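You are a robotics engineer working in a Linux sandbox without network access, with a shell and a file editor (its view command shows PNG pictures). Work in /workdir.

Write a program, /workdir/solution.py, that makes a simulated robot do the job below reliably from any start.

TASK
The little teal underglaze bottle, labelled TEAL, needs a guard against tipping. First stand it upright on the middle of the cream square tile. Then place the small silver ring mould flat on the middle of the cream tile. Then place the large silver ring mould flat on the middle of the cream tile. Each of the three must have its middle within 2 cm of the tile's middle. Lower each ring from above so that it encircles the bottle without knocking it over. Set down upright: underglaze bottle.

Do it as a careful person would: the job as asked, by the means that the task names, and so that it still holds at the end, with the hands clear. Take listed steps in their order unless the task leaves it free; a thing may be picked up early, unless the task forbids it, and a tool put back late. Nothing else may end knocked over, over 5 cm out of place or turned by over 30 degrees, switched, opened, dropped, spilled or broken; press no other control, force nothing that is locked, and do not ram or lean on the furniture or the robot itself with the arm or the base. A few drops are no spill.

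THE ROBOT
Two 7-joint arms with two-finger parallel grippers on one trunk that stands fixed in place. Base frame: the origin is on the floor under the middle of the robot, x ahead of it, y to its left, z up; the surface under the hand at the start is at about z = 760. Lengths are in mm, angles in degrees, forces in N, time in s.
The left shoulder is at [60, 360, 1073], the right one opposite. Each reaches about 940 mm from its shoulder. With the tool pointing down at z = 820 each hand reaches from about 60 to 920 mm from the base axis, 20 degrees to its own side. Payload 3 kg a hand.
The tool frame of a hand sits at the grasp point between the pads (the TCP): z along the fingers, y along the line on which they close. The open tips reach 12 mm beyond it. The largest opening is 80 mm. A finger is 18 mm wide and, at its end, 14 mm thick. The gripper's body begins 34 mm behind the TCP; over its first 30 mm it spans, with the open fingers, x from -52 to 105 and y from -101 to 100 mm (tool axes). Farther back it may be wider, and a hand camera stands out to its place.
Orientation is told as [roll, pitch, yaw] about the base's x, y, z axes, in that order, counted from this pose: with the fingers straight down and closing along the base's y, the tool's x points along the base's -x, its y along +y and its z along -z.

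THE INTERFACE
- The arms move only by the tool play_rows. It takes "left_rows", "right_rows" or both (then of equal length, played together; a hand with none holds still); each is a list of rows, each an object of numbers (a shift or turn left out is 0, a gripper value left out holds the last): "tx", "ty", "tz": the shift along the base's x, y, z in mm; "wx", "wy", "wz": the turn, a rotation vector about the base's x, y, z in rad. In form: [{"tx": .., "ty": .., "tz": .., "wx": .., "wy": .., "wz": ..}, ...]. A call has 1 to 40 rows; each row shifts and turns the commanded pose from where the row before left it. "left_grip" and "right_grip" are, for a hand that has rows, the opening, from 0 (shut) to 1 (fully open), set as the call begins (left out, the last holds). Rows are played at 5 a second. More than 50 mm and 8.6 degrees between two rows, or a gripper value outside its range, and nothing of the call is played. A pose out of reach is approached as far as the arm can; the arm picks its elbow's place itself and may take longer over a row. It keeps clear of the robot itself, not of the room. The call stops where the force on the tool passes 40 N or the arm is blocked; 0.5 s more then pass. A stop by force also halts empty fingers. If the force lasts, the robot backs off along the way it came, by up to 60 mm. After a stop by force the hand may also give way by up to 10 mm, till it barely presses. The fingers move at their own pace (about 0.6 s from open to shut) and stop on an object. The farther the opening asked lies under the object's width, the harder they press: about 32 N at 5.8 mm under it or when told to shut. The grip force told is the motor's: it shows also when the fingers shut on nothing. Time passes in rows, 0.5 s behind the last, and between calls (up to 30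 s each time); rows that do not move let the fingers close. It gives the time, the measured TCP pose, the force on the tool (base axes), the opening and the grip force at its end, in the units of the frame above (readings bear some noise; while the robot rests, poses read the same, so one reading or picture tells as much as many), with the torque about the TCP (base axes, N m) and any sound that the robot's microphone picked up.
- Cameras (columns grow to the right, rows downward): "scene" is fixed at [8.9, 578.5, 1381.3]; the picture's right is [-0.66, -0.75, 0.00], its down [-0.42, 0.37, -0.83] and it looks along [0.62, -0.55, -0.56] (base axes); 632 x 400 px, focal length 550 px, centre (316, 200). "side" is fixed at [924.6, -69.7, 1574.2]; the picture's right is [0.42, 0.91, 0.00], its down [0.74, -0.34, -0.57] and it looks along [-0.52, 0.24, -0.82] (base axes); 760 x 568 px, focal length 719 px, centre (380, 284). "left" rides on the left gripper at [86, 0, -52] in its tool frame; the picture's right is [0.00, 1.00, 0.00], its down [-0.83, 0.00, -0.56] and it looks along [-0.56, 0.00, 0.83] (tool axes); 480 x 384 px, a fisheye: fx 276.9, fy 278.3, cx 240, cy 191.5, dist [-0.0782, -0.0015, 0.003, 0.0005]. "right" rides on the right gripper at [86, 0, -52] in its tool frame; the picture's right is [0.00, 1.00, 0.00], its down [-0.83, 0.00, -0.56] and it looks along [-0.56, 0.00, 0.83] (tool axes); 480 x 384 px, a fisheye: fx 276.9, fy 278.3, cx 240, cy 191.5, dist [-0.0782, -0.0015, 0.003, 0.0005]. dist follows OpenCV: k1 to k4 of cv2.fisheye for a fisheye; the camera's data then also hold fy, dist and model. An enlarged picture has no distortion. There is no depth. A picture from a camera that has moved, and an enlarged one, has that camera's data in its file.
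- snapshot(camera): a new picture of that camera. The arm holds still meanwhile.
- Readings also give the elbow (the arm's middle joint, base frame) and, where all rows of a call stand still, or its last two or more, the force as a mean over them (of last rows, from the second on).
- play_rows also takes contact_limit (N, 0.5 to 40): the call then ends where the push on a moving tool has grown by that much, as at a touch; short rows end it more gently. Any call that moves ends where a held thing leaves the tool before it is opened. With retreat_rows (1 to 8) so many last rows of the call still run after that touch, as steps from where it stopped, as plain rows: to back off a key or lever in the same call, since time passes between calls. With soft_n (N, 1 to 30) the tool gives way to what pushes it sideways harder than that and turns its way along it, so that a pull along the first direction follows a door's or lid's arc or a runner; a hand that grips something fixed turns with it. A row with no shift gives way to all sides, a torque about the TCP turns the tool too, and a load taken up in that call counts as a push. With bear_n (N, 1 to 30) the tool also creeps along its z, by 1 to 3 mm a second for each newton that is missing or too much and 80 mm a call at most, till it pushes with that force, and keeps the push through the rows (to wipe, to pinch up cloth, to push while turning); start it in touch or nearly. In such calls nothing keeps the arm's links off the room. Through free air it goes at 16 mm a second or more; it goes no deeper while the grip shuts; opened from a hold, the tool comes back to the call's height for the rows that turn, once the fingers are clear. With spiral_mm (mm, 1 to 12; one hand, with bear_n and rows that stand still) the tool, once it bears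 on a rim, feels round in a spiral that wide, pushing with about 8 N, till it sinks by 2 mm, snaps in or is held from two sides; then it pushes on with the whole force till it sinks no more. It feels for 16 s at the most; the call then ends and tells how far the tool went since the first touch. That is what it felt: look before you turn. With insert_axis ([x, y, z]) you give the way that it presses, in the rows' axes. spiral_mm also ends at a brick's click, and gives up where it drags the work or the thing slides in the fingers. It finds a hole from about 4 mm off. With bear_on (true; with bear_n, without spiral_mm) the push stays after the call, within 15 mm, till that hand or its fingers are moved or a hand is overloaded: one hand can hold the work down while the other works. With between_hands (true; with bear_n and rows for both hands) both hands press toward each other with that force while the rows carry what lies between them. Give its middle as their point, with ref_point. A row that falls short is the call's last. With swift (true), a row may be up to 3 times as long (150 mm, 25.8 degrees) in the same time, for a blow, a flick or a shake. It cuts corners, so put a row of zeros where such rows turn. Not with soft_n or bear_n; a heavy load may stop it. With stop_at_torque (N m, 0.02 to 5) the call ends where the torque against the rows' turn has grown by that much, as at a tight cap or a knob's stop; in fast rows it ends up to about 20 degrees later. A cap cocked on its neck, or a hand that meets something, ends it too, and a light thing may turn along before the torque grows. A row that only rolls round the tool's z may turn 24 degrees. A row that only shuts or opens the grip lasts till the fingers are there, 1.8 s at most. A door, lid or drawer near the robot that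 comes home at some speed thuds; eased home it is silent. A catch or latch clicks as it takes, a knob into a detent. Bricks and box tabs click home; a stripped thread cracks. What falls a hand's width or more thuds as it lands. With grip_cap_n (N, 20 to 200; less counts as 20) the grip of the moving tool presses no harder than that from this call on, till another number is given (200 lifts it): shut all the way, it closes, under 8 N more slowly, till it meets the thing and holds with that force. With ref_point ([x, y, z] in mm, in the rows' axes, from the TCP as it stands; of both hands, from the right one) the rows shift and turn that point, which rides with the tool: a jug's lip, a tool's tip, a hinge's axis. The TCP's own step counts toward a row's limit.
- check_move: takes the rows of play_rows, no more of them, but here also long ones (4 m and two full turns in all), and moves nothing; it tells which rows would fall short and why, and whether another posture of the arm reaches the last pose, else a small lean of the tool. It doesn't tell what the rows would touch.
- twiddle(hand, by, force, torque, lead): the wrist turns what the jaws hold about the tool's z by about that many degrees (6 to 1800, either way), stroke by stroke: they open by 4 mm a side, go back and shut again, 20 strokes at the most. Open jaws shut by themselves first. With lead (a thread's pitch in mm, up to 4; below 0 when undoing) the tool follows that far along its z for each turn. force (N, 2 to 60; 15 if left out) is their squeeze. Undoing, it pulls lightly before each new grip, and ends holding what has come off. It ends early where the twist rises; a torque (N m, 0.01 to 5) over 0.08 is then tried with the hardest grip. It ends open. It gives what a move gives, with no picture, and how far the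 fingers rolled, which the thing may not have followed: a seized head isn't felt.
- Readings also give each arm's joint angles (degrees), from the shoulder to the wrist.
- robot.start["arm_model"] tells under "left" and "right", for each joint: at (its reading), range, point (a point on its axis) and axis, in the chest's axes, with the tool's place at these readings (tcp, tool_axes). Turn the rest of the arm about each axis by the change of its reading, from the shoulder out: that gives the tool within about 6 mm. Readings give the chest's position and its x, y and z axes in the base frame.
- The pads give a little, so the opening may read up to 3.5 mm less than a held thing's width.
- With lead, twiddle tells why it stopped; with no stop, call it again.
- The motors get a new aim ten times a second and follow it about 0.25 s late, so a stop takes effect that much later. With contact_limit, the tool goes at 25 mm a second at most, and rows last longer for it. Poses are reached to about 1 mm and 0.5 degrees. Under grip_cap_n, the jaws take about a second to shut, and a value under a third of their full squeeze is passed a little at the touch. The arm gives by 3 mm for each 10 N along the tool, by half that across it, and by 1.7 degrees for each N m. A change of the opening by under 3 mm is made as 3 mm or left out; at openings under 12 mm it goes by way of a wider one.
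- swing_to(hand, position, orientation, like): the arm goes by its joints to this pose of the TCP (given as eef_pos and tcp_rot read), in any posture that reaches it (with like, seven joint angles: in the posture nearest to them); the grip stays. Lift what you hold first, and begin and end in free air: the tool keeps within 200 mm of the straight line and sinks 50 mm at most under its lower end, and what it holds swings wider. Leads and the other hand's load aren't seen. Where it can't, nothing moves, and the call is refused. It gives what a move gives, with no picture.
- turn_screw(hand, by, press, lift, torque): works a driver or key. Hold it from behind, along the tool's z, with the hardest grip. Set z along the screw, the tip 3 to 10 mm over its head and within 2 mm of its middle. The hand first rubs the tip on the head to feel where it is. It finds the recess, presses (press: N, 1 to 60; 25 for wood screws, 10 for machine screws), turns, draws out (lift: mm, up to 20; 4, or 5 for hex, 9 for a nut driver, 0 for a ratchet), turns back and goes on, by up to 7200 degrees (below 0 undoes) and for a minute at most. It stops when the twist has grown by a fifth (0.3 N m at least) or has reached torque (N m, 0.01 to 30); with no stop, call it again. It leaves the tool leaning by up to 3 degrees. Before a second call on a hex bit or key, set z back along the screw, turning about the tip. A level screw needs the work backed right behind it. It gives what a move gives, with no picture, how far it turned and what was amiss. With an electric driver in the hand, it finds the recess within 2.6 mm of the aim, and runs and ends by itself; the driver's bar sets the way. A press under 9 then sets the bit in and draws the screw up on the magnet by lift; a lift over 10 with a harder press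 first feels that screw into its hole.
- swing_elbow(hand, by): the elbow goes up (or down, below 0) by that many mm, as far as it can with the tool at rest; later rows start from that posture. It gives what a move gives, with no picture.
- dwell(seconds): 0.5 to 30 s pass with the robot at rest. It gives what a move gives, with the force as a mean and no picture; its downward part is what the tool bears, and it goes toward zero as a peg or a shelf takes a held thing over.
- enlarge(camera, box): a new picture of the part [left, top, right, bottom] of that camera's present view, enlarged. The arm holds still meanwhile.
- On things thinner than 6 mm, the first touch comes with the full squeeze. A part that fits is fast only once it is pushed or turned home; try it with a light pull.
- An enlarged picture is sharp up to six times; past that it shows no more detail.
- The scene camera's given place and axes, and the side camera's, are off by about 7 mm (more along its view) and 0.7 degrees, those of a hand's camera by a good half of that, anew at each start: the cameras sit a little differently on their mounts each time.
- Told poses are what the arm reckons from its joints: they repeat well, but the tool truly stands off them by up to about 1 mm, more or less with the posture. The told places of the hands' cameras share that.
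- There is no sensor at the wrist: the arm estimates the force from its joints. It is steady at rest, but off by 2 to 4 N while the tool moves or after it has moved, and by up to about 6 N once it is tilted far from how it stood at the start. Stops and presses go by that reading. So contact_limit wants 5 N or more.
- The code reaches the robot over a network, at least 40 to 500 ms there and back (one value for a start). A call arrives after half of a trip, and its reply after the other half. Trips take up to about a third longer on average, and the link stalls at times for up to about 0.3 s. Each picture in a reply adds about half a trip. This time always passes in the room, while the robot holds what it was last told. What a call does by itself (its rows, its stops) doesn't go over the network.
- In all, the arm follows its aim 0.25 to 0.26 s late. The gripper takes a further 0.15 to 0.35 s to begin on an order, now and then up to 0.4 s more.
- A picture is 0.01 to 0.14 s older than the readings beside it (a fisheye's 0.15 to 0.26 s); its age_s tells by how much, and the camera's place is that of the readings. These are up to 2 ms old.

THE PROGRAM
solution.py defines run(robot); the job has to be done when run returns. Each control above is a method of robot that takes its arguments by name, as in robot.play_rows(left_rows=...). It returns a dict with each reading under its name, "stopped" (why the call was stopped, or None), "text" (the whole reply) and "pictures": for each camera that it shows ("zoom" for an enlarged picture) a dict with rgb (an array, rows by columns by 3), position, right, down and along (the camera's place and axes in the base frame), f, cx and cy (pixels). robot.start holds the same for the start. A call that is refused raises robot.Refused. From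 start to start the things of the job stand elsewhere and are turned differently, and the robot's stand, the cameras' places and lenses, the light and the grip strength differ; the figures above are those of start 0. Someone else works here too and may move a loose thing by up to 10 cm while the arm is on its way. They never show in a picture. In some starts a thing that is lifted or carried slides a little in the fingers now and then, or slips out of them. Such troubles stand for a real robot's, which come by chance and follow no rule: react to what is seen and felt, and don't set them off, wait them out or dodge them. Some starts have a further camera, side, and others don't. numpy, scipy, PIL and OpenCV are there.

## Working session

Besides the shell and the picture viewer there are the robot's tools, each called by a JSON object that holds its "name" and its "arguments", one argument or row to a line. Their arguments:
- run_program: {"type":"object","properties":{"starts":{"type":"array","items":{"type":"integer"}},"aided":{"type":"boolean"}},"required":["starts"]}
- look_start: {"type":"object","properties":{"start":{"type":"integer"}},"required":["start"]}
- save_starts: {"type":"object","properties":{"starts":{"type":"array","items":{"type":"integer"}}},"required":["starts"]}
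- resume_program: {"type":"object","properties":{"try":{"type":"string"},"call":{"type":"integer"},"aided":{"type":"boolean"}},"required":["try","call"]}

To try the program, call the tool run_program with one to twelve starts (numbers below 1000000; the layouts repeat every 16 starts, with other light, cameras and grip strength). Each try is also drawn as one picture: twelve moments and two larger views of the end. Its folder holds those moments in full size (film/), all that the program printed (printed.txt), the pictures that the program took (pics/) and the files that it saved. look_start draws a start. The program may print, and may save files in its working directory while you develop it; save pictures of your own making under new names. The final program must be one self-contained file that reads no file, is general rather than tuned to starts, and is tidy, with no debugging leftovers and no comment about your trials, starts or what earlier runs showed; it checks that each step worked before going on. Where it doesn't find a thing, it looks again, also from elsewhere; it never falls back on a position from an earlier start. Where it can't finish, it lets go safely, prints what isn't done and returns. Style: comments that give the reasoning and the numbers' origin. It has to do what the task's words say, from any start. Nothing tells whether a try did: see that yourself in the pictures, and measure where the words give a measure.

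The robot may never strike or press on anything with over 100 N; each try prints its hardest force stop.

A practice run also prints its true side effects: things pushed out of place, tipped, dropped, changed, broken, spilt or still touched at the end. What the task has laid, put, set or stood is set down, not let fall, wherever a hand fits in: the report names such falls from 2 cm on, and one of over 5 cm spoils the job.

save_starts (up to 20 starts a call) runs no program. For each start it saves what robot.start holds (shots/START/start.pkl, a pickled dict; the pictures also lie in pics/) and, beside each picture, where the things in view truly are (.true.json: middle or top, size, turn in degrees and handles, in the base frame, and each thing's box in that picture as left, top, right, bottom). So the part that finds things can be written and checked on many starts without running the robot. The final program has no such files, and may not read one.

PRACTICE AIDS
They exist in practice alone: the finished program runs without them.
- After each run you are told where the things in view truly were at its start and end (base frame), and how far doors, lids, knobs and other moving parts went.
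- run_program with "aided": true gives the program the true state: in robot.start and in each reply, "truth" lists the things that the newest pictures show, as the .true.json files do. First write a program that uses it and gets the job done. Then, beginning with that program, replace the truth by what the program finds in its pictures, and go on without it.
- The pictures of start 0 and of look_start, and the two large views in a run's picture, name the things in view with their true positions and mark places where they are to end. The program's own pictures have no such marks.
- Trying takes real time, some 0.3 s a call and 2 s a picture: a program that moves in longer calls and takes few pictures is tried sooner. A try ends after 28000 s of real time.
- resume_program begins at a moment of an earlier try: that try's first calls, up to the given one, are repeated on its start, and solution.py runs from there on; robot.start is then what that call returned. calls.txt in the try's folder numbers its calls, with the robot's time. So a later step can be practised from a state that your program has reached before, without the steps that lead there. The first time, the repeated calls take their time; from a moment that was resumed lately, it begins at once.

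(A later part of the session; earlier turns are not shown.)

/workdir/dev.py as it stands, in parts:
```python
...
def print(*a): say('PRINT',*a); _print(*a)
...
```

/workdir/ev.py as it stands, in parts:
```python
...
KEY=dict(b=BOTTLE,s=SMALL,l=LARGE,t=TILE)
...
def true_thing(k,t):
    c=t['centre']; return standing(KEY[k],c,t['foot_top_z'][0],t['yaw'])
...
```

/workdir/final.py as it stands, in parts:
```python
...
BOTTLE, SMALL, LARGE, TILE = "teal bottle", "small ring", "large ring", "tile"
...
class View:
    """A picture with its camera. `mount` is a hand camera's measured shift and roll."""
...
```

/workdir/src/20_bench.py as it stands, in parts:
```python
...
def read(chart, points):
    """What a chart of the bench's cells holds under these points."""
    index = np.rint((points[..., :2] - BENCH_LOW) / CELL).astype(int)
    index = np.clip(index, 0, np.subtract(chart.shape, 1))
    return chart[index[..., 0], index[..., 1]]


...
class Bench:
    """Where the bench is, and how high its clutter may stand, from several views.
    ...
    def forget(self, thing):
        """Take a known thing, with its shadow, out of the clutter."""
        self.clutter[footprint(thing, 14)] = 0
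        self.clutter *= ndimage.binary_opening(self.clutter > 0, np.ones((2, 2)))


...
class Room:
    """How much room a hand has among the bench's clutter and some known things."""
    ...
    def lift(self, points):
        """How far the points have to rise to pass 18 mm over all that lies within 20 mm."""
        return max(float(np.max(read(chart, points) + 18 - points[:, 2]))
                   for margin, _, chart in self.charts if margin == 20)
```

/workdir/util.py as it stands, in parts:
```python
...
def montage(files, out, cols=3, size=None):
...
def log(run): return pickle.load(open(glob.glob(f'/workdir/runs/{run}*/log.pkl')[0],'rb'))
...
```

{"name": "run_program", "arguments": {
  "starts": [34,44,48,49,50,51,52,53,54,55,56,57],
  "aided": true
}}

```text
start 34: the program ran to its end; ended at 232 s after 133 calls; force stops 0; side effects: none; picture: runs/015_start34/film.png
truly, at the start (base frame, mm): underglaze bottle middle [650.0, 170.0, 798.0], turned 180.0 degrees; bisque tile face top [602.0, 34.0, 769.0], turned -39.0 degrees; small ring mould middle [669.0, -238.0, 776.0], turned 169.0 degrees; bisque tile middle [602.0, 34.0, 764.0], turned -35.0 degrees; large ring mould middle [676.0, 281.0, 776.0], turned -9.0 degrees; calliper leg middle [629.0, -297.0, 766.0], turned to 0.0 degrees (shut 0.0, open 60.0); calliper wing nut middle [555.0, -320.0, 774.0], turned to 0.0 degrees (shut 0.0, open 180.0); wine glass middle [820.0, -410.0, 857.0], turned 180.0 degrees; wooden callipers middle [643.0, -338.0, 769.0], turned 180.0 degrees; lid middle [950.0, -310.0, 1047.0], turned -100.0 degrees; bottle cap middle [650.0, 170.0, 829.0], turned 180.0 degrees; white wine bottle middle [950.0, -310.0, 908.0], turned -100.0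 degrees; rubber stamp middle [610.0, -500.0, 795.0], turned -90.0 degrees; unfired clay bowl middle [920.0, -100.0, 787.0], turned 180.0 degrees; wine glass middle [940.0, -490.0, 857.0], turned 180.0 degrees
truly, at the end (base frame, mm): underglaze bottle middle [602.0, 33.0, 807.0], turned 167.0 degrees; bisque tile face top [602.0, 34.0, 769.0], turned -39.0 degrees; small ring mould middle [602.0, 32.0, 785.0], turned -116.0 degrees; bisque tile middle [602.0, 34.0, 764.0], turned -35.0 degrees; large ring mould middle [602.0, 32.0, 785.0], turned -33.0 degrees; rubber stamp middle [610.0, -500.0, 795.0], turned -90.0 degrees; calliper wing nut middle [555.0, -320.0, 774.0], turned to 0.0 degrees (shut 0.0, open 180.0); wooden callipers middle [643.0, -338.0, 769.0], turned 180.0 degrees; calliper leg middle [629.0, -297.0, 766.0], turned to 0.0 degrees (shut 0.0, open 60.0); wine glass middle [820.0, -410.0, 857.0], turned 180.0 degrees; ink pad lid middle [595.0, -630.0, 777.0], turned to -0.0 degrees (shut 0.0, open 150.0); ink pad middle [600.0, -630.0, 767.0], turned 180.0 degrees; glaze jar lid middle [880.0, 470.0, 844.0], turned -90.0 degrees; stirring stick middle [879.0, 320.0, 853.0], turned -177.0 degrees; glaze brush middle [871.0, 330.0, 854.0], turned -174.0 degrees; lid middle [950.0, -310.0, 1047.0], turned -100.0 degrees
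truly, parts that move: calliper leg turns from 0 (shut) to 60 (open) degrees: 0 at the start, 0 to 0 on the way, 0 at the end; calliper wing nut turns from 0 (shut) to 180 (open) degrees: 0 at the start, 0 to 0 on the way, 0 at the end; ink pad lid turns from 0 (shut) to 150 (open) degrees: -0 at the start, -0 to -0 on the way, -0 at the end; banding wheel top turns from 0 (shut) to 360 (open) degrees: 0 at the start, 0 to 0 on the way, 0 at the end
Done: the bottle stands on the tile inside both rings.

start 44: the program ran to its end; ended at 395 s after 212 calls; force stops 0; side effects: none; picture: runs/015_start44/film.png
truly, at the start (base frame, mm): underglaze bottle middle [650.0, 20.0, 798.0], turned 180.0 degrees; bisque tile face top [773.0, -194.0, 769.0], turned -12.0 degrees; small ring mould middle [706.0, -326.0, 776.0], turned -63.0 degrees; bisque tile middle [773.0, -194.0, 764.0], turned -8.0 degrees; large ring mould middle [604.0, 319.0, 776.0], turned -114.0 degrees; bottle cap middle [650.0, 20.0, 829.0], turned 180.0 degrees; calliper leg middle [629.0, -447.0, 766.0], turned to 0.0 degrees (shut 0.0, open 60.0); calliper wing nut middle [555.0, -470.0, 774.0], turned to 0.0 degrees (shut 0.0, open 180.0); wooden callipers middle [643.0, -488.0, 769.0], turned 180.0 degrees; stirring stick middle [879.0, 170.0, 853.0], turned -177.0 degrees; glaze brush middle [871.0, 180.0, 854.0], turned -174.0 degrees; glaze jar lid middle [880.0, 320.0, 844.0], turned -90.0 degrees; glaze jar middle [880.0, 320.0, 804.0], turned -90.0 degrees; brush beaker middle [900.0, 180.0, 808.0], turned 180.0 degrees; wine glass middle [820.0, -560.0, 857.0], turned 180.0 degrees; unfired clay bowl middle [920.0, -250.0, 787.0], turned 180.0 degrees
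truly, at the end (base frame, mm): underglaze bottle middle [772.0, -194.0, 807.0], turned 167.0 degrees; bisque tile face top [773.0, -194.0, 769.0], turned -12.0 degrees; small ring mould middle [773.0, -195.0, 785.0], turned -51.0 degrees; bisque tile middle [773.0, -194.0, 764.0], turned -8.0 degrees; large ring mould middle [772.0, -195.0, 785.0], turned -158.0 degrees; calliper wing nut middle [555.0, -470.0, 774.0], turned to 0.0 degrees (shut 0.0, open 180.0); calliper leg middle [629.0, -447.0, 766.0], turned to 0.0 degrees (shut 0.0, open 60.0); wooden callipers middle [643.0, -488.0, 769.0], turned 180.0 degrees; rubber stamp middle [610.0, -650.0, 795.0], turned -90.0 degrees; wine glass middle [820.0, -560.0, 857.0], turned 180.0 degrees; bottle cap middle [772.0, -194.0, 838.0], turned 167.0 degrees; lid middle [950.0, -460.0, 1047.0], turned -100.0 degrees; glaze jar lid middle [880.0, 320.0, 844.0], turned -90.0 degrees
truly, parts that move: calliper leg turns from 0 (shut) to 60 (open) degrees: 0 at the start, 0 to 0 on the way, 0 at the end; calliper wing nut turns from 0 (shut) to 180 (open) degrees: 0 at the start, 0 to 0 on the way, 0 at the end; banding wheel top turns from 0 (shut) to 360 (open) degrees: 0 at the start, 0 to 0 on the way, 0 at the end
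Looking again: I can't line the teal bottle up with its place.
Done: the bottle stands on the tile inside both rings.

start 48: the program ran to its end; ended at 272 s after 134 calls; force stops 0; side effects: none; picture: runs/015_start48/film.png
truly, at the start (base frame, mm): underglaze bottle middle [600.0, 120.0, 798.0], turned 180.0 degrees; bisque tile face top [613.0, -81.0, 769.0], turned -72.0 degrees; small ring mould middle [539.0, 39.0, 776.0], turned -45.0 degrees; bisque tile middle [613.0, -81.0, 764.0], turned -68.0 degrees; large ring mould middle [586.0, 363.0, 776.0], turned -53.0 degrees; bottle cap middle [600.0, 120.0, 829.0], turned 180.0 degrees; stirring stick middle [829.0, 270.0, 853.0], turned -177.0 degrees; glaze brush middle [821.0, 280.0, 854.0], turned -174.0 degrees; glaze jar lid middle [830.0, 420.0, 844.0], turned -90.0 degrees; calliper leg middle [579.0, -347.0, 766.0], turned to 0.0 degrees (shut 0.0, open 60.0); calliper wing nut middle [505.0, -370.0, 774.0], turned to 0.0 degrees (shut 0.0, open 180.0); glaze jar middle [830.0, 420.0, 804.0], turned -90.0 degrees; brush beaker middle [850.0, 280.0, 808.0], turned 180.0 degrees; wooden callipers middle [593.0, -388.0, 769.0], turned 180.0 degrees; unfired clay bowl middle [870.0, -150.0, 787.0], turned 180.0 degrees; wine glass middle [770.0, -460.0, 857.0], turned 180.0 degrees
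truly, at the end (base frame, mm): underglaze bottle middle [613.0, -82.0, 807.0], turned 151.0 degrees; bisque tile face top [613.0, -81.0, 769.0], turned -72.0 degrees; small ring mould middle [613.0, -82.0, 785.0], turned -50.0 degrees; bisque tile middle [613.0, -81.0, 764.0], turned -68.0 degrees; large ring mould middle [613.0, -82.0, 785.0], turned -91.0 degrees; calliper wing nut middle [505.0, -370.0, 774.0], turned to 0.0 degrees (shut 0.0, open 180.0); rubber stamp middle [560.0, -550.0, 795.0], turned -90.0 degrees; wooden callipers middle [593.0, -388.0, 769.0], turned 180.0 degrees; wine glass middle [770.0, -460.0, 857.0], turned 180.0 degrees; calliper leg middle [579.0, -347.0, 766.0], turned to 0.0 degrees (shut 0.0, open 60.0); lid middle [900.0, -360.0, 1047.0], turned -100.0 degrees; glaze jar lid middle [830.0, 420.0, 844.0], turned -90.0 degrees; ink pad lid middle [545.0, -680.0, 777.0], turned to -0.0 degrees (shut 0.0, open 150.0); ink pad middle [550.0, -680.0, 767.0], turned 180.0 degrees; stirring stick middle [829.0, 270.0, 853.0], turned -177.0 degrees; glaze brush middle [821.0, 280.0, 854.0], turned -174.0 degrees
truly, parts that move: calliper leg turns from 0 (shut) to 60 (open) degrees: 0 at the start, 0 to 0 on the way, 0 at the end; calliper wing nut turns from 0 (shut) to 180 (open) degrees: 0 at the start, 0 to 0 on the way, 0 at the end; banding wheel top turns from 0 (shut) to 360 (open) degrees: 0 at the start, 0 to 0 on the way, 0 at the end; ink pad lid turns from 0 (shut) to 150 (open) degrees: -0 at the start, -0 to -0 on the way, -0 at the end
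Done: the bottle stands on the tile inside both rings.

start 49: the program ran to its end; ended at 247 s after 137 calls; force stops 0; side effects: none; picture: runs/015_start49/film.png
truly, at the start (base frame, mm): underglaze bottle middle [650.0, 70.0, 798.0], turned 180.0 degrees; bisque tile face top [555.0, 107.0, 769.0], turned -88.0 degrees; small ring mould middle [632.0, -188.0, 776.0], turned -87.0 degrees; bisque tile middle [555.0, 107.0, 764.0], turned -84.0 degrees; large ring mould middle [720.0, 231.0, 776.0], turned 154.0 degrees; bottle cap middle [650.0, 70.0, 829.0], turned 180.0 degrees; calliper wing nut middle [555.0, -420.0, 774.0], turned to 0.0 degrees (shut 0.0, open 180.0); calliper leg middle [629.0, -397.0, 766.0], turned to 0.0 degrees (shut 0.0, open 60.0); wooden callipers middle [643.0, -438.0, 769.0], turned 180.0 degrees; glaze jar lid middle [880.0, 370.0, 844.0], turned -90.0 degrees; stirring stick middle [879.0, 220.0, 853.0], turned -177.0 degrees; glaze brush middle [871.0, 230.0, 854.0], turned -174.0 degrees; glaze jar middle [880.0, 370.0, 804.0], turned -90.0 degrees; wine glass middle [820.0, -510.0, 857.0], turned 180.0 degrees; brush beaker middle [900.0, 230.0, 808.0], turned 180.0 degrees
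truly, at the end (base frame, mm): underglaze bottle middle [553.0, 107.0, 807.0], turned -121.0 degrees; bisque tile face top [555.0, 107.0, 769.0], turned -88.0 degrees; small ring mould middle [553.0, 107.0, 785.0], turned -60.0 degrees; bisque tile middle [555.0, 107.0, 764.0], turned -84.0 degrees; large ring mould middle [553.0, 106.0, 785.0], turned 148.0 degrees; calliper wing nut middle [555.0, -420.0, 774.0], turned to 0.0 degrees (shut 0.0, open 180.0); calliper leg middle [629.0, -397.0, 766.0], turned to 0.0 degrees (shut 0.0, open 60.0); wooden callipers middle [643.0, -438.0, 769.0], turned 180.0 degrees; rubber stamp middle [610.0, -600.0, 795.0], turned -90.0 degrees; wine glass middle [820.0, -510.0, 857.0], turned 180.0 degrees; bottle cap middle [553.0, 107.0, 838.0], turned -121.0 degrees; lid middle [950.0, -410.0, 1047.0], turned -100.0 degrees; glaze jar lid middle [880.0, 370.0, 844.0], turned -90.0 degrees; ink pad lid middle [595.0, -730.0, 777.0], turned to -0.0 degrees (shut 0.0, open 150.0); ink pad middle [600.0, -730.0, 767.0], turned 180.0 degrees
truly, parts that move: calliper wing nut turns from 0 (shut) to 180 (open) degrees: 0 at the start, 0 to 0 on the way, 0 at the end; calliper leg turns from 0 (shut) to 60 (open) degrees: 0 at the start, 0 to 0 on the way, 0 at the end; ink pad lid turns from 0 (shut) to 150 (open) degrees: -0 at the start, -0 to -0 on the way, -0 at the end; banding wheel top turns from 0 (shut) to 360 (open) degrees: 0 at the start, 0 to 0 on the way, 0 at the end
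Done: the bottle stands on the tile inside both rings.

start 50: the program ran to its end; ended at 318 s after 163 calls; force stops 0; side effects: none; picture: runs/015_start50/film.png
truly, at the start (base frame, mm): underglaze bottle middle [650.0, 170.0, 798.0], turned 180.0 degrees; bisque tile face top [602.0, 34.0, 769.0], turned -39.0 degrees; small ring mould middle [669.0, -238.0, 776.0], turned 169.0 degrees; bisque tile middle [602.0, 34.0, 764.0], turned -35.0 degrees; large ring mould middle [676.0, 281.0, 776.0], turned -9.0 degrees; bottle cap middle [650.0, 170.0, 829.0], turned 180.0 degrees; calliper wing nut middle [555.0, -320.0, 774.0], turned to 0.0 degrees (shut 0.0, open 180.0); calliper leg middle [629.0, -297.0, 766.0], turned to 0.0 degrees (shut 0.0, open 60.0); wooden callipers middle [643.0, -338.0, 769.0], turned 180.0 degrees; wine glass middle [820.0, -410.0, 857.0], turned 180.0 degrees; rubber stamp middle [610.0, -500.0, 795.0], turned -90.0 degrees; stirring stick middle [879.0, 320.0, 853.0], turned -177.0 degrees; white wine bottle middle [950.0, -310.0, 908.0], turned -100.0 degrees; glaze brush middle [871.0, 330.0, 854.0], turned -174.0 degrees
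truly, at the end (base frame, mm): underglaze bottle middle [602.0, 33.0, 807.0], turned 167.0 degrees; bisque tile face top [602.0, 34.0, 769.0], turned -39.0 degrees; small ring mould middle [602.0, 33.0, 785.0], turned -114.0 degrees; bisque tile middle [602.0, 34.0, 764.0], turned -35.0 degrees; large ring mould middle [602.0, 33.0, 785.0], turned -22.0 degrees; rubber stamp middle [610.0, -500.0, 795.0], turned -90.0 degrees; calliper wing nut middle [555.0, -320.0, 774.0], turned to 0.0 degrees (shut 0.0, open 180.0); wooden callipers middle [643.0, -338.0, 769.0], turned 180.0 degrees; calliper leg middle [629.0, -297.0, 766.0], turned to 0.0 degrees (shut 0.0, open 60.0); wine glass middle [820.0, -410.0, 857.0], turned 180.0 degrees; ink pad lid middle [595.0, -630.0, 777.0], turned to -0.0 degrees (shut 0.0, open 150.0); ink pad middle [600.0, -630.0, 767.0], turned 180.0 degrees; glaze jar lid middle [880.0, 470.0, 844.0], turned -90.0 degrees; stirring stick middle [879.0, 320.0, 853.0], turned -177.0 degrees; glaze brush middle [871.0, 330.0, 854.0], turned -174.0 degrees
truly, parts that move: calliper wing nut turns from 0 (shut) to 180 (open) degrees: 0 at the start, 0 to 0 on the way, 0 at the end; calliper leg turns from 0 (shut) to 60 (open) degrees: 0 at the start, 0 to 0 on the way, 0 at the end; ink pad lid turns from 0 (shut) to 150 (open) degrees: -0 at the start, -0 to -0 on the way, -0 at the end; banding wheel top turns from 0 (shut) to 360 (open) degrees: 0 at the start, 0 to 0 on the way, 0 at the end
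Looking again: the left arm stopped: stopped in row 14 (left hand): the held thing left the tool; the commanded pose is now the measured one.
Done: the bottle stands on the tile inside both rings.

start 51: the program ran to its end; ended at 316 s after 176 calls; force stops 0; side effects: none; picture: runs/015_start51/film.png
truly, at the start (base frame, mm): underglaze bottle middle [600.0, 70.0, 798.0], turned 180.0 degrees; bisque tile face top [596.0, -62.0, 769.0], turned 133.0 degrees; small ring mould middle [622.0, -303.0, 776.0], turned -73.0 degrees; bisque tile middle [596.0, -62.0, 764.0], turned 137.0 degrees; large ring mould middle [626.0, 287.0, 776.0], turned -100.0 degrees; stirring stick middle [829.0, 220.0, 853.0], turned -177.0 degrees; glaze brush middle [821.0, 230.0, 854.0], turned -174.0 degrees; glaze jar lid middle [830.0, 370.0, 844.0], turned -90.0 degrees; bottle cap middle [600.0, 70.0, 829.0], turned 180.0 degrees; glaze jar middle [830.0, 370.0, 804.0], turned -90.0 degrees; brush beaker middle [850.0, 230.0, 808.0], turned -180.0 degrees; calliper leg middle [579.0, -397.0, 766.0], turned to 0.0 degrees (shut 0.0, open 60.0); calliper wing nut middle [505.0, -420.0, 774.0], turned to 0.0 degrees (shut 0.0, open 180.0); wooden callipers middle [593.0, -438.0, 769.0], turned -180.0 degrees; banding wheel top middle [860.0, 10.0, 817.0], turned to 0.0 degrees (shut 0.0, open 360.0); round paintbrush middle [965.0, 466.0, 827.0], turned 175.0 degrees
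truly, at the end (base frame, mm): underglaze bottle middle [596.0, -62.0, 807.0], turned 170.0 degrees; bisque tile face top [596.0, -62.0, 769.0], turned 133.0 degrees; small ring mould middle [596.0, -62.0, 785.0], turned -40.0 degrees; bisque tile middle [596.0, -62.0, 764.0], turned 137.0 degrees; large ring mould middle [597.0, -62.0, 785.0], turned -132.0 degrees; calliper wing nut middle [505.0, -420.0, 774.0], turned to 0.0 degrees (shut 0.0, open 180.0); calliper leg middle [579.0, -397.0, 766.0], turned to 0.0 degrees (shut 0.0, open 60.0); wooden callipers middle [593.0, -438.0, 769.0], turned -180.0 degrees; wine glass middle [770.0, -510.0, 857.0], turned -180.0 degrees; rubber stamp middle [560.0, -600.0, 795.0], turned -90.0 degrees; lid middle [900.0, -410.0, 1047.0], turned -100.0 degrees; glaze jar lid middle [830.0, 370.0, 844.0], turned -90.0 degrees; glaze jar middle [830.0, 370.0, 804.0], turned -90.0 degrees; ink pad lid middle [545.0, -730.0, 777.0], turned to -0.0 degrees (shut 0.0, open 150.0); ink pad middle [550.0, -730.0, 767.0], turned -180.0 degrees; white wine bottle middle [900.0, -410.0, 908.0], turned -100.0 degrees
truly, parts that move: calliper leg turns from 0 (shut) to 60 (open) degrees: 0 at the start, 0 to 0 on the way, 0 at the end; calliper wing nut turns from 0 (shut) to 180 (open) degrees: 0 at the start, 0 to 0 on the way, 0 at the end; banding wheel top turns from 0 (shut) to 360 (open) degrees: 0 at the start, 0 to 0 on the way, 0 at the end; ink pad lid turns from 0 (shut) to 150 (open) degrees: -0 at the start, -0 to -0 on the way, -0 at the end
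Looking again: I can't find the tile.
Looking again: I can't find the tile.
Looking again: I can't find the tile.
Done: the bottle stands on the tile inside both rings.

start 52: the program ran to its end; ended at 241 s after 133 calls; force stops 0; side effects: none; picture: runs/015_start52/film.png
truly, at the start (base frame, mm): underglaze bottle middle [650.0, 120.0, 798.0], turned 180.0 degrees; bisque tile face top [656.0, 2.0, 769.0], turned -135.0 degrees; small ring mould middle [569.0, -238.0, 776.0], turned -110.0 degrees; bisque tile middle [656.0, 2.0, 764.0], turned -131.0 degrees; large ring mould middle [558.0, 200.0, 776.0], turned 70.0 degrees; bottle cap middle [650.0, 120.0, 829.0], turned 180.0 degrees; stirring stick middle [879.0, 270.0, 853.0], turned -177.0 degrees; glaze brush middle [871.0, 280.0, 854.0], turned -174.0 degrees; glaze jar lid middle [880.0, 420.0, 844.0], turned -90.0 degrees; brush beaker middle [900.0, 280.0, 808.0], turned -180.0 degrees; glaze jar middle [880.0, 420.0, 804.0], turned -90.0 degrees; calliper wing nut middle [555.0, -370.0, 774.0], turned to 0.0 degrees (shut 0.0, open 180.0); calliper leg middle [629.0, -347.0, 766.0], turned to 0.0 degrees (shut 0.0, open 60.0); banding wheel top middle [910.0, 60.0, 817.0], turned to 0.0 degrees (shut 0.0, open 360.0); wooden callipers middle [643.0, -388.0, 769.0], turned -180.0 degrees; banding wheel middle [910.0, 60.0, 781.0], turned 180.0 degrees
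truly, at the end (base frame, mm): underglaze bottle middle [658.0, 3.0, 807.0], turned 174.0 degrees; bisque tile face top [656.0, 2.0, 769.0], turned -135.0 degrees; small ring mould middle [659.0, 4.0, 785.0], turned -85.0 degrees; bisque tile middle [656.0, 2.0, 764.0], turned -131.0 degrees; large ring mould middle [657.0, 4.0, 785.0], turned 57.0 degrees; calliper wing nut middle [555.0, -370.0, 774.0], turned to 0.0 degrees (shut 0.0, open 180.0); rubber stamp middle [610.0, -550.0, 795.0], turned -90.0 degrees; wooden callipers middle [643.0, -388.0, 769.0], turned -180.0 degrees; calliper leg middle [629.0, -347.0, 766.0], turned to 0.0 degrees (shut 0.0, open 60.0); wine glass middle [820.0, -460.0, 857.0], turned -180.0 degrees; ink pad lid middle [595.0, -680.0, 777.0], turned to -0.0 degrees (shut 0.0, open 150.0); ink pad middle [600.0, -680.0, 767.0], turned -180.0 degrees; glaze jar lid middle [880.0, 420.0, 844.0], turned -90.0 degrees; lid middle [950.0, -360.0, 1047.0], turned -100.0 degrees
truly, parts that move: calliper wing nut turns from 0 (shut) to 180 (open) degrees: 0 at the start, 0 to 0 on the way, 0 at the end; calliper leg turns from 0 (shut) to 60 (open) degrees: 0 at the start, 0 to 0 on the way, 0 at the end; banding wheel top turns from 0 (shut) to 360 (open) degrees: 0 at the start, 0 to 0 on the way, 0 at the end; ink pad lid turns from 0 (shut) to 150 (open) degrees: -0 at the start, -0 to -0 on the way, -0 at the end
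Done: the bottle stands on the tile inside both rings.

start 53: the program ran to its end; ended at 244 s after 133 calls; force stops 0; side effects: none; picture: runs/015_start53/film.png
truly, at the start (base frame, mm): underglaze bottle middle [650.0, 120.0, 798.0], turned 180.0 degrees; bisque tile face top [611.0, -146.0, 769.0], turned 54.0 degrees; small ring mould middle [776.0, -129.0, 776.0], turned 22.0 degrees; bisque tile middle [611.0, -146.0, 764.0], turned 58.0 degrees; large ring mould middle [765.0, 102.0, 776.0], turned -103.0 degrees; bottle cap middle [650.0, 120.0, 829.0], turned 180.0 degrees; stirring stick middle [879.0, 270.0, 853.0], turned -177.0 degrees; glaze brush middle [871.0, 280.0, 854.0], turned -174.0 degrees; brush beaker middle [900.0, 280.0, 808.0], turned 180.0 degrees; calliper wing nut middle [555.0, -370.0, 774.0], turned to 0.0 degrees (shut 0.0, open 180.0); banding wheel top middle [910.0, 60.0, 817.0], turned to 0.0 degrees (shut 0.0, open 360.0); calliper leg middle [629.0, -347.0, 766.0], turned to 0.0 degrees (shut 0.0, open 60.0); glaze jar lid middle [880.0, 420.0, 844.0], turned -90.0 degrees; banding wheel middle [910.0, 60.0, 781.0], turned 180.0 degrees; wooden callipers middle [643.0, -388.0, 769.0], turned 180.0 degrees; glaze jar middle [880.0, 420.0, 804.0], turned -90.0 degrees
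truly, at the end (base frame, mm): underglaze bottle middle [610.0, -147.0, 807.0], turned 160.0 degrees; bisque tile face top [611.0, -146.0, 769.0], turned 54.0 degrees; small ring mould middle [610.0, -147.0, 785.0], turned 25.0 degrees; bisque tile middle [611.0, -146.0, 764.0], turned 58.0 degrees; large ring mould middle [610.0, -147.0, 785.0], turned -110.0 degrees; calliper wing nut middle [555.0, -370.0, 774.0], turned to 0.0 degrees (shut 0.0, open 180.0); rubber stamp middle [610.0, -550.0, 795.0], turned -90.0 degrees; wooden callipers middle [643.0, -388.0, 769.0], turned 180.0 degrees; calliper leg middle [629.0, -347.0, 766.0], turned to 0.0 degrees (shut 0.0, open 60.0); wine glass middle [820.0, -460.0, 857.0], turned 180.0 degrees; bottle cap middle [610.0, -147.0, 838.0], turned 160.0 degrees; ink pad lid middle [595.0, -680.0, 777.0], turned to -0.0 degrees (shut 0.0, open 150.0); ink pad middle [600.0, -680.0, 767.0], turned 180.0 degrees; glaze jar lid middle [880.0, 420.0, 844.0], turned -90.0 degrees; lid middle [950.0, -360.0, 1047.0], turned -100.0 degrees
truly, parts that move: calliper wing nut turns from 0 (shut) to 180 (open) degrees: 0 at the start, 0 to 0 on the way, 0 at the end; banding wheel top turns from 0 (shut) to 360 (open) degrees: 0 at the start, 0 to 0 on the way, 0 at the end; calliper leg turns from 0 (shut) to 60 (open) degrees: 0 at the start, 0 to 0 on the way, 0 at the end; ink pad lid turns from 0 (shut) to 150 (open) degrees: -0 at the start, -0 to -0 on the way, -0 at the end
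Done: the bottle stands on the tile inside both rings.

start 54: the program ran to its end; ended at 271 s after 133 calls; force stops 0; side effects: none; picture: runs/015_start54/film.png
truly, at the start (base frame, mm): underglaze bottle middle [650.0, 20.0, 798.0], turned 180.0 degrees; bisque tile face top [646.0, -116.0, 769.0], turned -51.0 degrees; small ring mould middle [556.0, -389.0, 776.0], turned 57.0 degrees; bisque tile middle [646.0, -116.0, 764.0], turned -47.0 degrees; large ring mould middle [564.0, 108.0, 776.0], turned -27.0 degrees; bottle cap middle [650.0, 20.0, 829.0], turned 180.0 degrees; stirring stick middle [879.0, 170.0, 853.0], turned -177.0 degrees; glaze brush middle [871.0, 180.0, 854.0], turned -174.0 degrees; calliper wing nut middle [555.0, -470.0, 774.0], turned to 0.0 degrees (shut 0.0, open 180.0); calliper leg middle [629.0, -447.0, 766.0], turned to 0.0 degrees (shut 0.0, open 60.0); glaze jar lid middle [880.0, 320.0, 844.0], turned -90.0 degrees; brush beaker middle [900.0, 180.0, 808.0], turned -180.0 degrees; wooden callipers middle [643.0, -488.0, 769.0], turned -180.0 degrees; glaze jar middle [880.0, 320.0, 804.0], turned -90.0 degrees; banding wheel top middle [910.0, -40.0, 817.0], turned to 0.0 degrees (shut 0.0, open 360.0); wine glass middle [820.0, -560.0, 857.0], turned -180.0 degrees
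truly, at the end (base frame, mm): underglaze bottle middle [646.0, -115.0, 807.0], turned 171.0 degrees; bisque tile face top [646.0, -116.0, 769.0], turned -52.0 degrees; small ring mould middle [646.0, -115.0, 785.0], turned 84.0 degrees; bisque tile middle [646.0, -116.0, 764.0], turned -48.0 degrees; large ring mould middle [645.0, -116.0, 785.0], turned -52.0 degrees; calliper wing nut middle [555.0, -470.0, 774.0], turned to 0.0 degrees (shut 0.0, open 180.0); calliper leg middle [629.0, -447.0, 766.0], turned to 0.0 degrees (shut 0.0, open 60.0); wooden callipers middle [643.0, -488.0, 769.0], turned -180.0 degrees; rubber stamp middle [610.0, -650.0, 795.0], turned -90.0 degrees; wine glass middle [820.0, -560.0, 857.0], turned -180.0 degrees; bottle cap middle [646.0, -115.0, 838.0], turned 171.0 degrees; lid middle [950.0, -460.0, 1047.0], turned -100.0 degrees; glaze jar lid middle [880.0, 320.0, 844.0], turned -90.0 degrees
truly, parts that move: calliper wing nut turns from 0 (shut) to 180 (open) degrees: 0 at the start, 0 to 0 on the way, 0 at the end; calliper leg turns from 0 (shut) to 60 (open) degrees: 0 at the start, 0 to 0 on the way, 0 at the end; banding wheel top turns from 0 (shut) to 360 (open) degrees: 0 at the start, 0 to 0 on the way, 0 at the end; ink pad lid turns from 0 (shut) to 150 (open) degrees: -0 at the start, -0 to -0 on the way, -0 at the end
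Done: the bottle stands on the tile inside both rings.

start 55: the program ran to its end; ended at 346 s after 190 calls; force stops 0; side effects: none; picture: runs/015_start55/film.png
truly, at the start (base frame, mm): underglaze bottle middle [650.0, 20.0, 798.0], turned 180.0 degrees; bisque tile face top [579.0, -256.0, 769.0], turned -13.0 degrees; small ring mould middle [795.0, -178.0, 776.0], turned -130.0 degrees; bisque tile middle [579.0, -256.0, 764.0], turned -9.0 degrees; large ring mould middle [747.0, 104.0, 776.0], turned -91.0 degrees; bottle cap middle [650.0, 20.0, 829.0], turned 180.0 degrees; calliper wing nut middle [555.0, -470.0, 774.0], turned to 0.0 degrees (shut 0.0, open 180.0); calliper leg middle [629.0, -447.0, 766.0], turned to 0.0 degrees (shut 0.0, open 60.0); stirring stick middle [879.0, 170.0, 853.0], turned -177.0 degrees; glaze brush middle [871.0, 180.0, 854.0], turned -174.0 degrees; wooden callipers middle [643.0, -488.0, 769.0], turned -180.0 degrees; glaze jar lid middle [880.0, 320.0, 844.0], turned -90.0 degrees; brush beaker middle [900.0, 180.0, 808.0], turned -180.0 degrees; glaze jar middle [880.0, 320.0, 804.0], turned -90.0 degrees; rubber stamp middle [610.0, -650.0, 795.0], turned -90.0 degrees; banding wheel top middle [910.0, -40.0, 817.0], turned to 0.0 degrees (shut 0.0, open 360.0)
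truly, at the end (base frame, mm): underglaze bottle middle [578.0, -256.0, 807.0], turned 163.0 degrees; bisque tile face top [579.0, -256.0, 769.0], turned -13.0 degrees; small ring mould middle [579.0, -255.0, 785.0], turned -127.0 degrees; bisque tile middle [579.0, -256.0, 764.0], turned -9.0 degrees; large ring mould middle [579.0, -255.0, 785.0], turned -107.0 degrees; bottle cap middle [578.0, -256.0, 838.0], turned 163.0 degrees; calliper wing nut middle [555.0, -470.0, 774.0], turned to 0.0 degrees (shut 0.0, open 180.0); calliper leg middle [629.0, -447.0, 766.0], turned to 0.0 degrees (shut 0.0, open 60.0); wooden callipers middle [643.0, -488.0, 769.0], turned -180.0 degrees; rubber stamp middle [610.0, -650.0, 795.0], turned -90.0 degrees; wine glass middle [820.0, -560.0, 857.0], turned -180.0 degrees; lid middle [950.0, -460.0, 1047.0], turned -100.0 degrees; glaze jar lid middle [880.0, 320.0, 844.0], turned -90.0 degrees
truly, parts that move: calliper wing nut turns from 0 (shut) to 180 (open) degrees: 0 at the start, 0 to 0 on the way, 0 at the end; calliper leg turns from 0 (shut) to 60 (open) degrees: 0 at the start, 0 to 0 on the way, 0 at the end; banding wheel top turns from 0 (shut) to 360 (open) degrees: 0 at the start, 0 to 0 on the way, 0 at the end
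Looking again: the left arm stopped: stopped in row 17 (left hand): the held thing left the tool; the commanded pose is now the measured one.
Looking again: the right arm stopped: stopped in row 13 (right hand): the held thing left the tool; the commanded pose is now the measured one.
Done: the bottle stands on the tile inside both rings.

start 56: the program ran to its end; ended at 489 s after 225 calls; force stops 0; side effects: ring mould on the floor; ring mould doesn't lie flat; picture: runs/015_start56/film.png
truly, at the start (base frame, mm): underglaze bottle middle [650.0, 70.0, 798.0], turned 180.0 degrees; bisque tile face top [572.0, -257.0, 769.0], turned -71.0 degrees; small ring mould middle [555.0, -103.0, 776.0], turned -101.0 degrees; bisque tile middle [572.0, -257.0, 764.0], turned -67.0 degrees; large ring mould middle [553.0, 129.0, 776.0], turned 155.0 degrees; calliper wing nut middle [555.0, -420.0, 774.0], turned to 0.0 degrees (shut 0.0, open 180.0); calliper leg middle [629.0, -397.0, 766.0], turned to 0.0 degrees (shut 0.0, open 60.0); wooden callipers middle [643.0, -438.0, 769.0], turned -180.0 degrees; bottle cap middle [650.0, 70.0, 829.0], turned 180.0 degrees; wine glass middle [820.0, -510.0, 857.0], turned -180.0 degrees; rubber stamp middle [610.0, -600.0, 795.0], turned -90.0 degrees; stirring stick middle [879.0, 220.0, 853.0], turned -177.0 degrees; glaze brush middle [871.0, 230.0, 854.0], turned -174.0 degrees; glaze jar lid middle [880.0, 370.0, 844.0], turned -90.0 degrees; brush beaker middle [900.0, 230.0, 808.0], turned -180.0 degrees; lid middle [950.0, -410.0, 1047.0], turned -100.0 degrees
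truly, at the end (base frame, mm): underglaze bottle middle [572.0, -257.0, 807.0], turned 140.0 degrees; bisque tile face top [572.0, -257.0, 769.0], turned -71.0 degrees; small ring mould middle [572.0, -256.0, 785.0], turned -117.0 degrees; bisque tile middle [572.0, -257.0, 764.0], turned -67.0 degrees; large ring mould middle [-1110.0, 976.0, 35.0], turned -176.0 degrees; bottle cap middle [572.0, -257.0, 838.0], turned 140.0 degrees; calliper wing nut middle [555.0, -420.0, 774.0], turned to 0.0 degrees (shut 0.0, open 180.0); calliper leg middle [629.0, -397.0, 766.0], turned to 0.0 degrees (shut 0.0, open 60.0); wooden callipers middle [643.0, -438.0, 769.0], turned -180.0 degrees; rubber stamp middle [610.0, -600.0, 795.0], turned -90.0 degrees; wine glass middle [820.0, -510.0, 857.0], turned -180.0 degrees; lid middle [950.0, -410.0, 1047.0], turned -100.0 degrees; glaze jar lid middle [880.0, 370.0, 844.0], turned -90.0 degrees; ink pad lid middle [595.0, -730.0, 777.0], turned to -0.0 degrees (shut 0.0, open 150.0); ink pad middle [600.0, -730.0, 767.0], turned -180.0 degrees
truly, parts that move: calliper wing nut turns from 0 (shut) to 180 (open) degrees: 0 at the start, 0 to 0 on the way, 0 at the end; calliper leg turns from 0 (shut) to 60 (open) degrees: 0 at the start, 0 to 0 on the way, 0 at the end; ink pad lid turns from 0 (shut) to 150 (open) degrees: -0 at the start, -0 to -0 on the way, -0 at the end; banding wheel top turns from 0 (shut) to 360 (open) degrees: 0 at the start, 0 to 0 on the way, 0 at the end
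Looking again: the right arm stopped: stopped in row 18 (right hand): the held thing left the tool; the commanded pose is now the measured one.
Looking again: the large ring is not where I saw it.
Looking again: the large ring is not where I saw it.
Looking again: the large ring is not where I saw it.
Looking again: the large ring is not where I saw it.
Looking again: the large ring is not where I saw it.
Looking again: the large ring is not where I saw it.
Not done: large ring.

start 57: the program ran to its end; ended at 275 s after 137 calls; force stops 0; side effects: none; picture: runs/015_start57/film.png
truly, at the start (base frame, mm): underglaze bottle middle [700.0, 120.0, 798.0], turned 180.0 degrees; bisque tile face top [687.0, -72.0, 769.0], turned 178.0 degrees; small ring mould middle [809.0, -171.0, 776.0], turned -178.0 degrees; bisque tile middle [687.0, -72.0, 764.0], turned -178.0 degrees; large ring mould middle [666.0, 202.0, 776.0], turned 131.0 degrees; calliper wing nut middle [605.0, -370.0, 774.0], turned to 0.0 degrees (shut 0.0, open 180.0); bottle cap middle [700.0, 120.0, 829.0], turned 180.0 degrees; calliper leg middle [679.0, -347.0, 766.0], turned to 0.0 degrees (shut 0.0, open 60.0); wooden callipers middle [693.0, -388.0, 769.0], turned 180.0 degrees; rubber stamp middle [660.0, -550.0, 795.0], turned -90.0 degrees; wine glass middle [870.0, -460.0, 857.0], turned 180.0 degrees; stirring stick middle [929.0, 270.0, 853.0], turned -177.0 degrees; glaze brush middle [921.0, 280.0, 854.0], turned -174.0 degrees; glaze jar lid middle [930.0, 420.0, 844.0], turned -90.0 degrees
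truly, at the end (base frame, mm): underglaze bottle middle [687.0, -73.0, 807.0], turned 168.0 degrees; bisque tile face top [687.0, -72.0, 769.0], turned 178.0 degrees; small ring mould middle [687.0, -72.0, 785.0], turned -173.0 degrees; bisque tile middle [687.0, -72.0, 764.0], turned -178.0 degrees; large ring mould middle [686.0, -71.0, 785.0], turned 110.0 degrees; calliper wing nut middle [605.0, -370.0, 774.0], turned to 0.0 degrees (shut 0.0, open 180.0); rubber stamp middle [660.0, -550.0, 795.0], turned -90.0 degrees; wooden callipers middle [693.0, -388.0, 769.0], turned 180.0 degrees; calliper leg middle [679.0, -347.0, 766.0], turned to 0.0 degrees (shut 0.0, open 60.0); wine glass middle [870.0, -460.0, 857.0], turned 180.0 degrees; ink pad lid middle [645.0, -680.0, 777.0], turned to -0.0 degrees (shut 0.0, open 150.0); ink pad middle [650.0, -680.0, 767.0], turned 180.0 degrees
truly, parts that move: calliper wing nut turns from 0 (shut) to 180 (open) degrees: 0 at the start, 0 to 0 on the way, 0 at the end; calliper leg turns from 0 (shut) to 60 (open) degrees: 0 at the start, 0 to 0 on the way, 0 at the end; ink pad lid turns from 0 (shut) to 150 (open) degrees: -0 at the start, -0 to -0 on the way, -0 at the end; banding wheel top turns from 0 (shut) to 360 (open) degrees: 0 at the start, 0 to 0 on the way, 0 at the end
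Done: the bottle stands on the tile inside both rings.
```

```bash
cd /workdir && python3 summ.py 015 12 | cut -c1-170; sed -n '/move large ring/,$p' runs/015_start56/full.txt | head -12 | cut -c1-230
```

```text
== runs/015_start34 3 moves PRINT Done: the 

== runs/015_start44 5 moves PRINT Done: the 
   #14 hold b[630,19,765]t15d[-10,-1,1] 0.85/0.0 in [-14,-3,-58] w 33.3 F [-1,2,-3]
   #15 hold b[630,13,783]t16d[-10,-4,1] 0.81/0.0 in [-13,-9,-58] w 33.3 F [0,3,-4]
   #16 hold b[777,-196,788]t6d[-7,1,-2]T14 0.82/0.0 in [-9,-6,-59] w 33.3 F [-2,4,-3]
   #16 aim_at_goal NOT tile
   #18 hold b[773,-199,789]t5d[-5,0,-1]T8 0.60/0.0 in [-7,-6,-59] w 33.1 F [-3,3,-3]
   #18 aim_at_goal NOT tile
   #20 hold b[772,-194,788]t5d[-5,-1,-1]T8 0.60/0.0 in [-7,-6,-60] w 33.1 F [-4,2,-3]
   #20 aim_at_goal NOT tile
   #22 hold b[775,-194,789]t3d[-3,1,-1]T8 0.81/0.0 in [-6,-2,-60] w 33.1 F [-2,2,-2]
   #22 aim_at_goal NOT tile
PRINT Looking again: I can't line the teal bottle up with its place.
move large ring left 1 36 6 cost 0.1 l[670,-50,760]d[66,-369,0] 0.00/0.0
== runs/015_start48 3 moves PRINT Done: the 

== runs/015_start49 3 moves PRINT Done: the 

== runs/015_start50 4 moves PRINT Done: the 
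   stop: row 14 (left hand): the held thing left the tool; the commanded pose i
PRINT Looking again: the left arm stopped: stopped in row 14 (left hand): the held thing left the tool; the commanded pose is now the measured one.
== runs/015_start51 3 moves PRINT Done: the 
47s c32 #11 survey b[603,71,760]d[3,1,0] 0.44/0.5 | l[629,290,760]d[3,3,0] 0.51/1.0 | s[624,-302,760]d[2,1,0] 0.55/0.7 open ['b', 's', 'l']
PRINT Looking again: I can't find the tile.
196s c114 #39 survey b[597,-62,769]d[1,0,0] 0.70/0.9 | l[627,289,760]d[1,2,0] 0.54/0.9 | s[597,-62,769]d[1,0,0] 0.77/0.6 open ['b', 's', 'l']
PRINT Looking again: I can't find the tile.
221s c128 #45 survey b[597,-62,769]d[1,0,0] 0.70/0.9 | l[629,288,760]d[3,1,0] 0.56/0.9 | s[597,-62,769]d[1,0,0] 0.77/0.6 open ['b', 's', 'l']
PRINT Looking again: I can't find the tile.
== runs/015_start52 3 moves PRINT Done: the 

== runs/015_start53 3 moves PRINT Done: the 

== runs/015_start54 3 moves PRINT Done: the 

== runs/015_start55 5 moves PRINT Done: the 
   stop: row 17 (left hand): the held thing left the tool; the commanded pose i
PRINT Looking again: the left arm stopped: stopped in row 17 (left hand): the held thing left the tool; the commanded pose is now the measured one.
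   stop: row 13 (right hand): the held thing left the tool; the commanded pose 
PRINT Looking again: the right arm stopped: stopped in row 13 (right hand): the held thing left the tool; the commanded pose is now the measured one.
== runs/015_start56 9 moves PRINT Not done: 
   stop: row 18 (right hand): the held thing left the tool; the commanded pose 
PRINT Looking again: the right arm stopped: stopped in row 18 (right hand): the held thing left the tool; the commanded pose is now the measured one.
274s c127 #41 survey t[573,-258,760]d[1,-1,0] 0.69/1.0 | b[572,-258,769]d[0,-1,0] 0.69/0.6 | l[575,-254,769]d[1685,-1230,750]T90 0.42/0.8 | s[572,-257,769]d[0,-1,0] 0.71/
   #42 look_closely NOT large ring
   #43 look_closely NOT large ring
PRINT Looking again: the large ring is not where I saw it.
313s c145 #49 survey t[573,-258,760]d[1,-1,0] 0.69/1.0 | b[572,-258,769]d[0,-1,0] 0.69/0.6 | l[578,-249,769]d[1688,-1225,750]T90 0.38/0.7 | s[572,-257,769]d[0,-1,0] 0.71/
   #50 look_closely NOT large ring
   #51 look_closely NOT large ring
PRINT Looking again: the large ring is not where I saw it.
353s c163 #57 survey t[573,-258,760]d[1,-1,0] 0.69/1.0 | b[572,-258,769]d[0,-1,0] 0.69/0.6 | l[577,-251,769]d[1687,-1227,750]T90 0.41/0.7 | s[572,-257,769]d[0,-1,0] 0.71/
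   #58 look_closely NOT large ring
== runs/015_start57 3 moves PRINT Done: the 

move large ring right 1 -45 -29 cost 5.6 None
   #34 look_closely l[553,128,760]d[0,-1,0] 0.77/0.9
   #35 pick l[553,128,760]d[0,-1,0] 0.73/1.0
   #35 hold l[553,128,760]d[0,-1,0] 0.73/1.0 in [5,0,-28] w 68.0 F [-1,1,1]
   stop: row 18 (right hand): the held thing left the tool; the commanded pose 
PRINT Looking again: the right arm stopped: stopped in row 18 (right hand): the held thing left the tool; the commanded pose is now the measured one.
    heard thud, thud, thud
274s c127 #41 survey t[573,-258,760]d[1,-1,0] 0.69/1.0 | b[572,-258,769]d[0,-1,0] 0.69/0.6 | l[575,-254,769]d[1685,-1230,750]T90 0.42/0.8 | s[572,-257,769]d[0,-1,0] 0.71/0.3 open ['l']
move large ring right 1 -28 -29 cost 0.0 None
   #42 look_closely NOT large ring
   #43 look_closely NOT large ring
PRINT Looking again: the large ring is not where I saw it.
```

View /workdir/runs/015_start56/film.png

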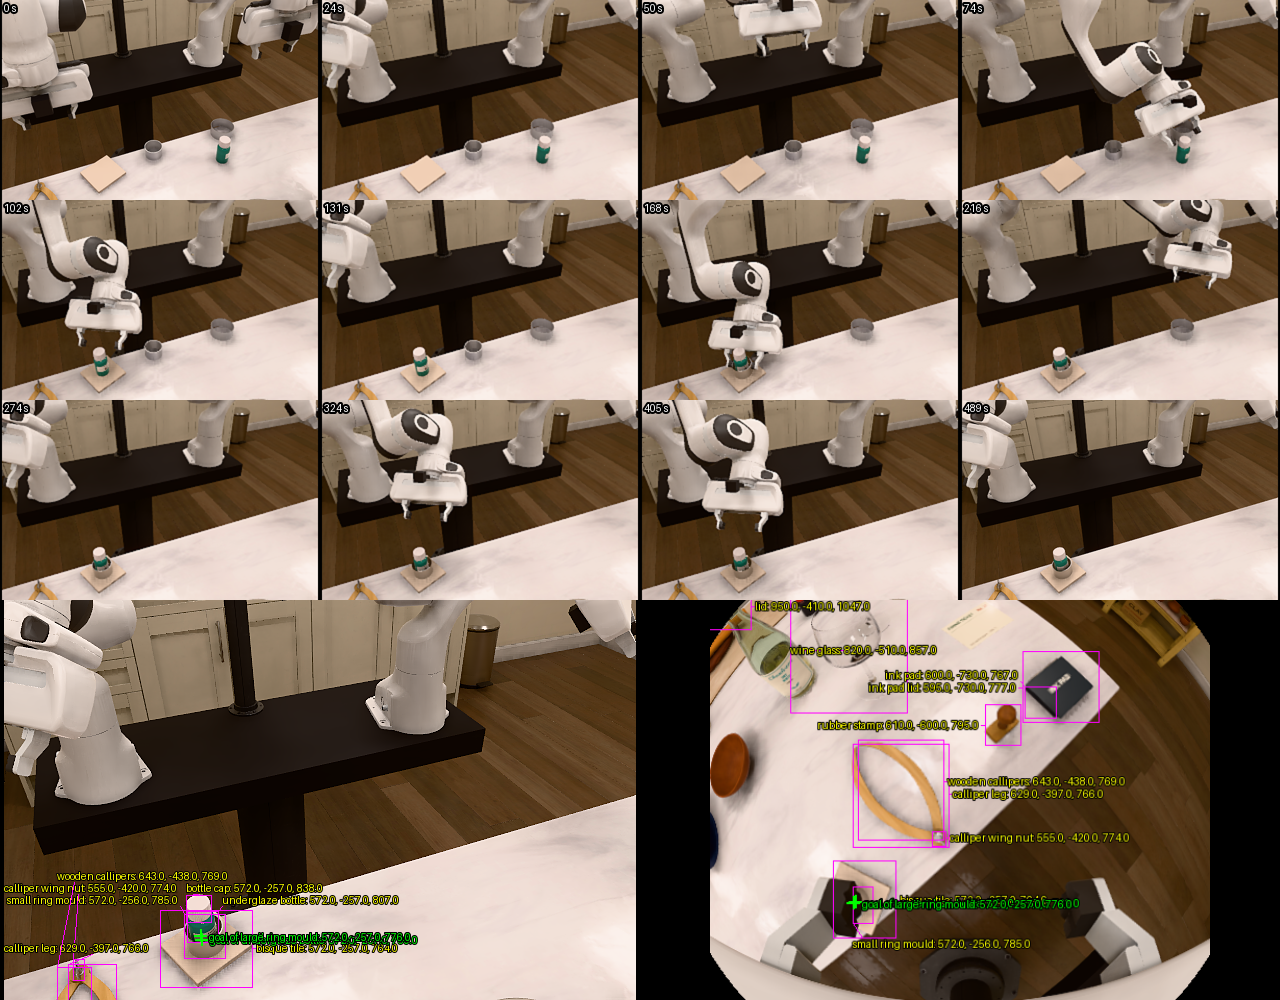

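```bash
cd /workdir && cat hm.py; cat > t19.py <<'E'
from ev import *
import sys
exec(open('src/20_bench.py').read())
inv={v:k for k,v in KEY.items()}
L=log(sys.argv[1]); n=int(sys.argv[2])
E=L[n-5:n+1]; V=[View(e['pic'],e['mount']) for e in E]
b=Bench(V); T={k:true_thing(inv[k],t) for k,t in E[-1]['truth'].items()}
raw=b.clutter.copy()
for t in T.values(): b.forget(t)
def im(c): 
    x=cv2.applyColorMap(np.clip(c*1.6,0,255).astype(np.uint8),cv2.COLORMAP_TURBO); x[b.from_edge==0]=0
    return cv2.resize(x[::-1,::-1],None,fx=3,fy=3,interpolation=0)
montage([im(raw),im(b.clutter)],'viz/a.png',1)
print(Room(b,[T[k] for k in T if k!=LARGE]).lift(T[LARGE].rims))
E
python3 t19.py 015_start56 33
```

```text
from ev import *
exec(open('src/20_bench.py').read())
def views_of(L,last): return [View(e['pic'],e['mount']) for e in L[last-5:last+1]]
def things_of(e):
    inv={v:k for k,v in KEY.items()}
    return [true_thing(inv[k],t) for k,t in e['truth'].items()]
def chart_im(b,things,title=''):
    h=np.maximum(b.clutter,heights(things))
    im=cv2.applyColorMap(np.clip(h*1.25,0,255).astype(np.uint8),cv2.COLORMAP_JET); im[h==0]=255; im[b.from_edge==0]=128
    im=cv2.resize(im[::-1,::-1],None,fx=3,fy=3,interpolation=cv2.INTER_NEAREST).copy()
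    cv2.putText(im,title,(4,18),0,0.6,(0,0,0),2)
    return im
if __name__=='__main__':
    L=log('011_start15'); ims=[]
    for last in (23,34,124,148):
        b=Bench(views_of(L,last)); T=things_of(L[last])
        for t in T: b.forget(t)
        ims.append(chart_im(b,T,str(last)))
    montage(ims,'viz/a.png',2)
    V=views_of(L,148)
    montage([v.picture['rgb'][:,:,::-1] for v in V]+[(v.bare[...,None]*255*np.ones(3)).astype(np.uint8) for v in V],'viz/b.png',3)
178.0
```

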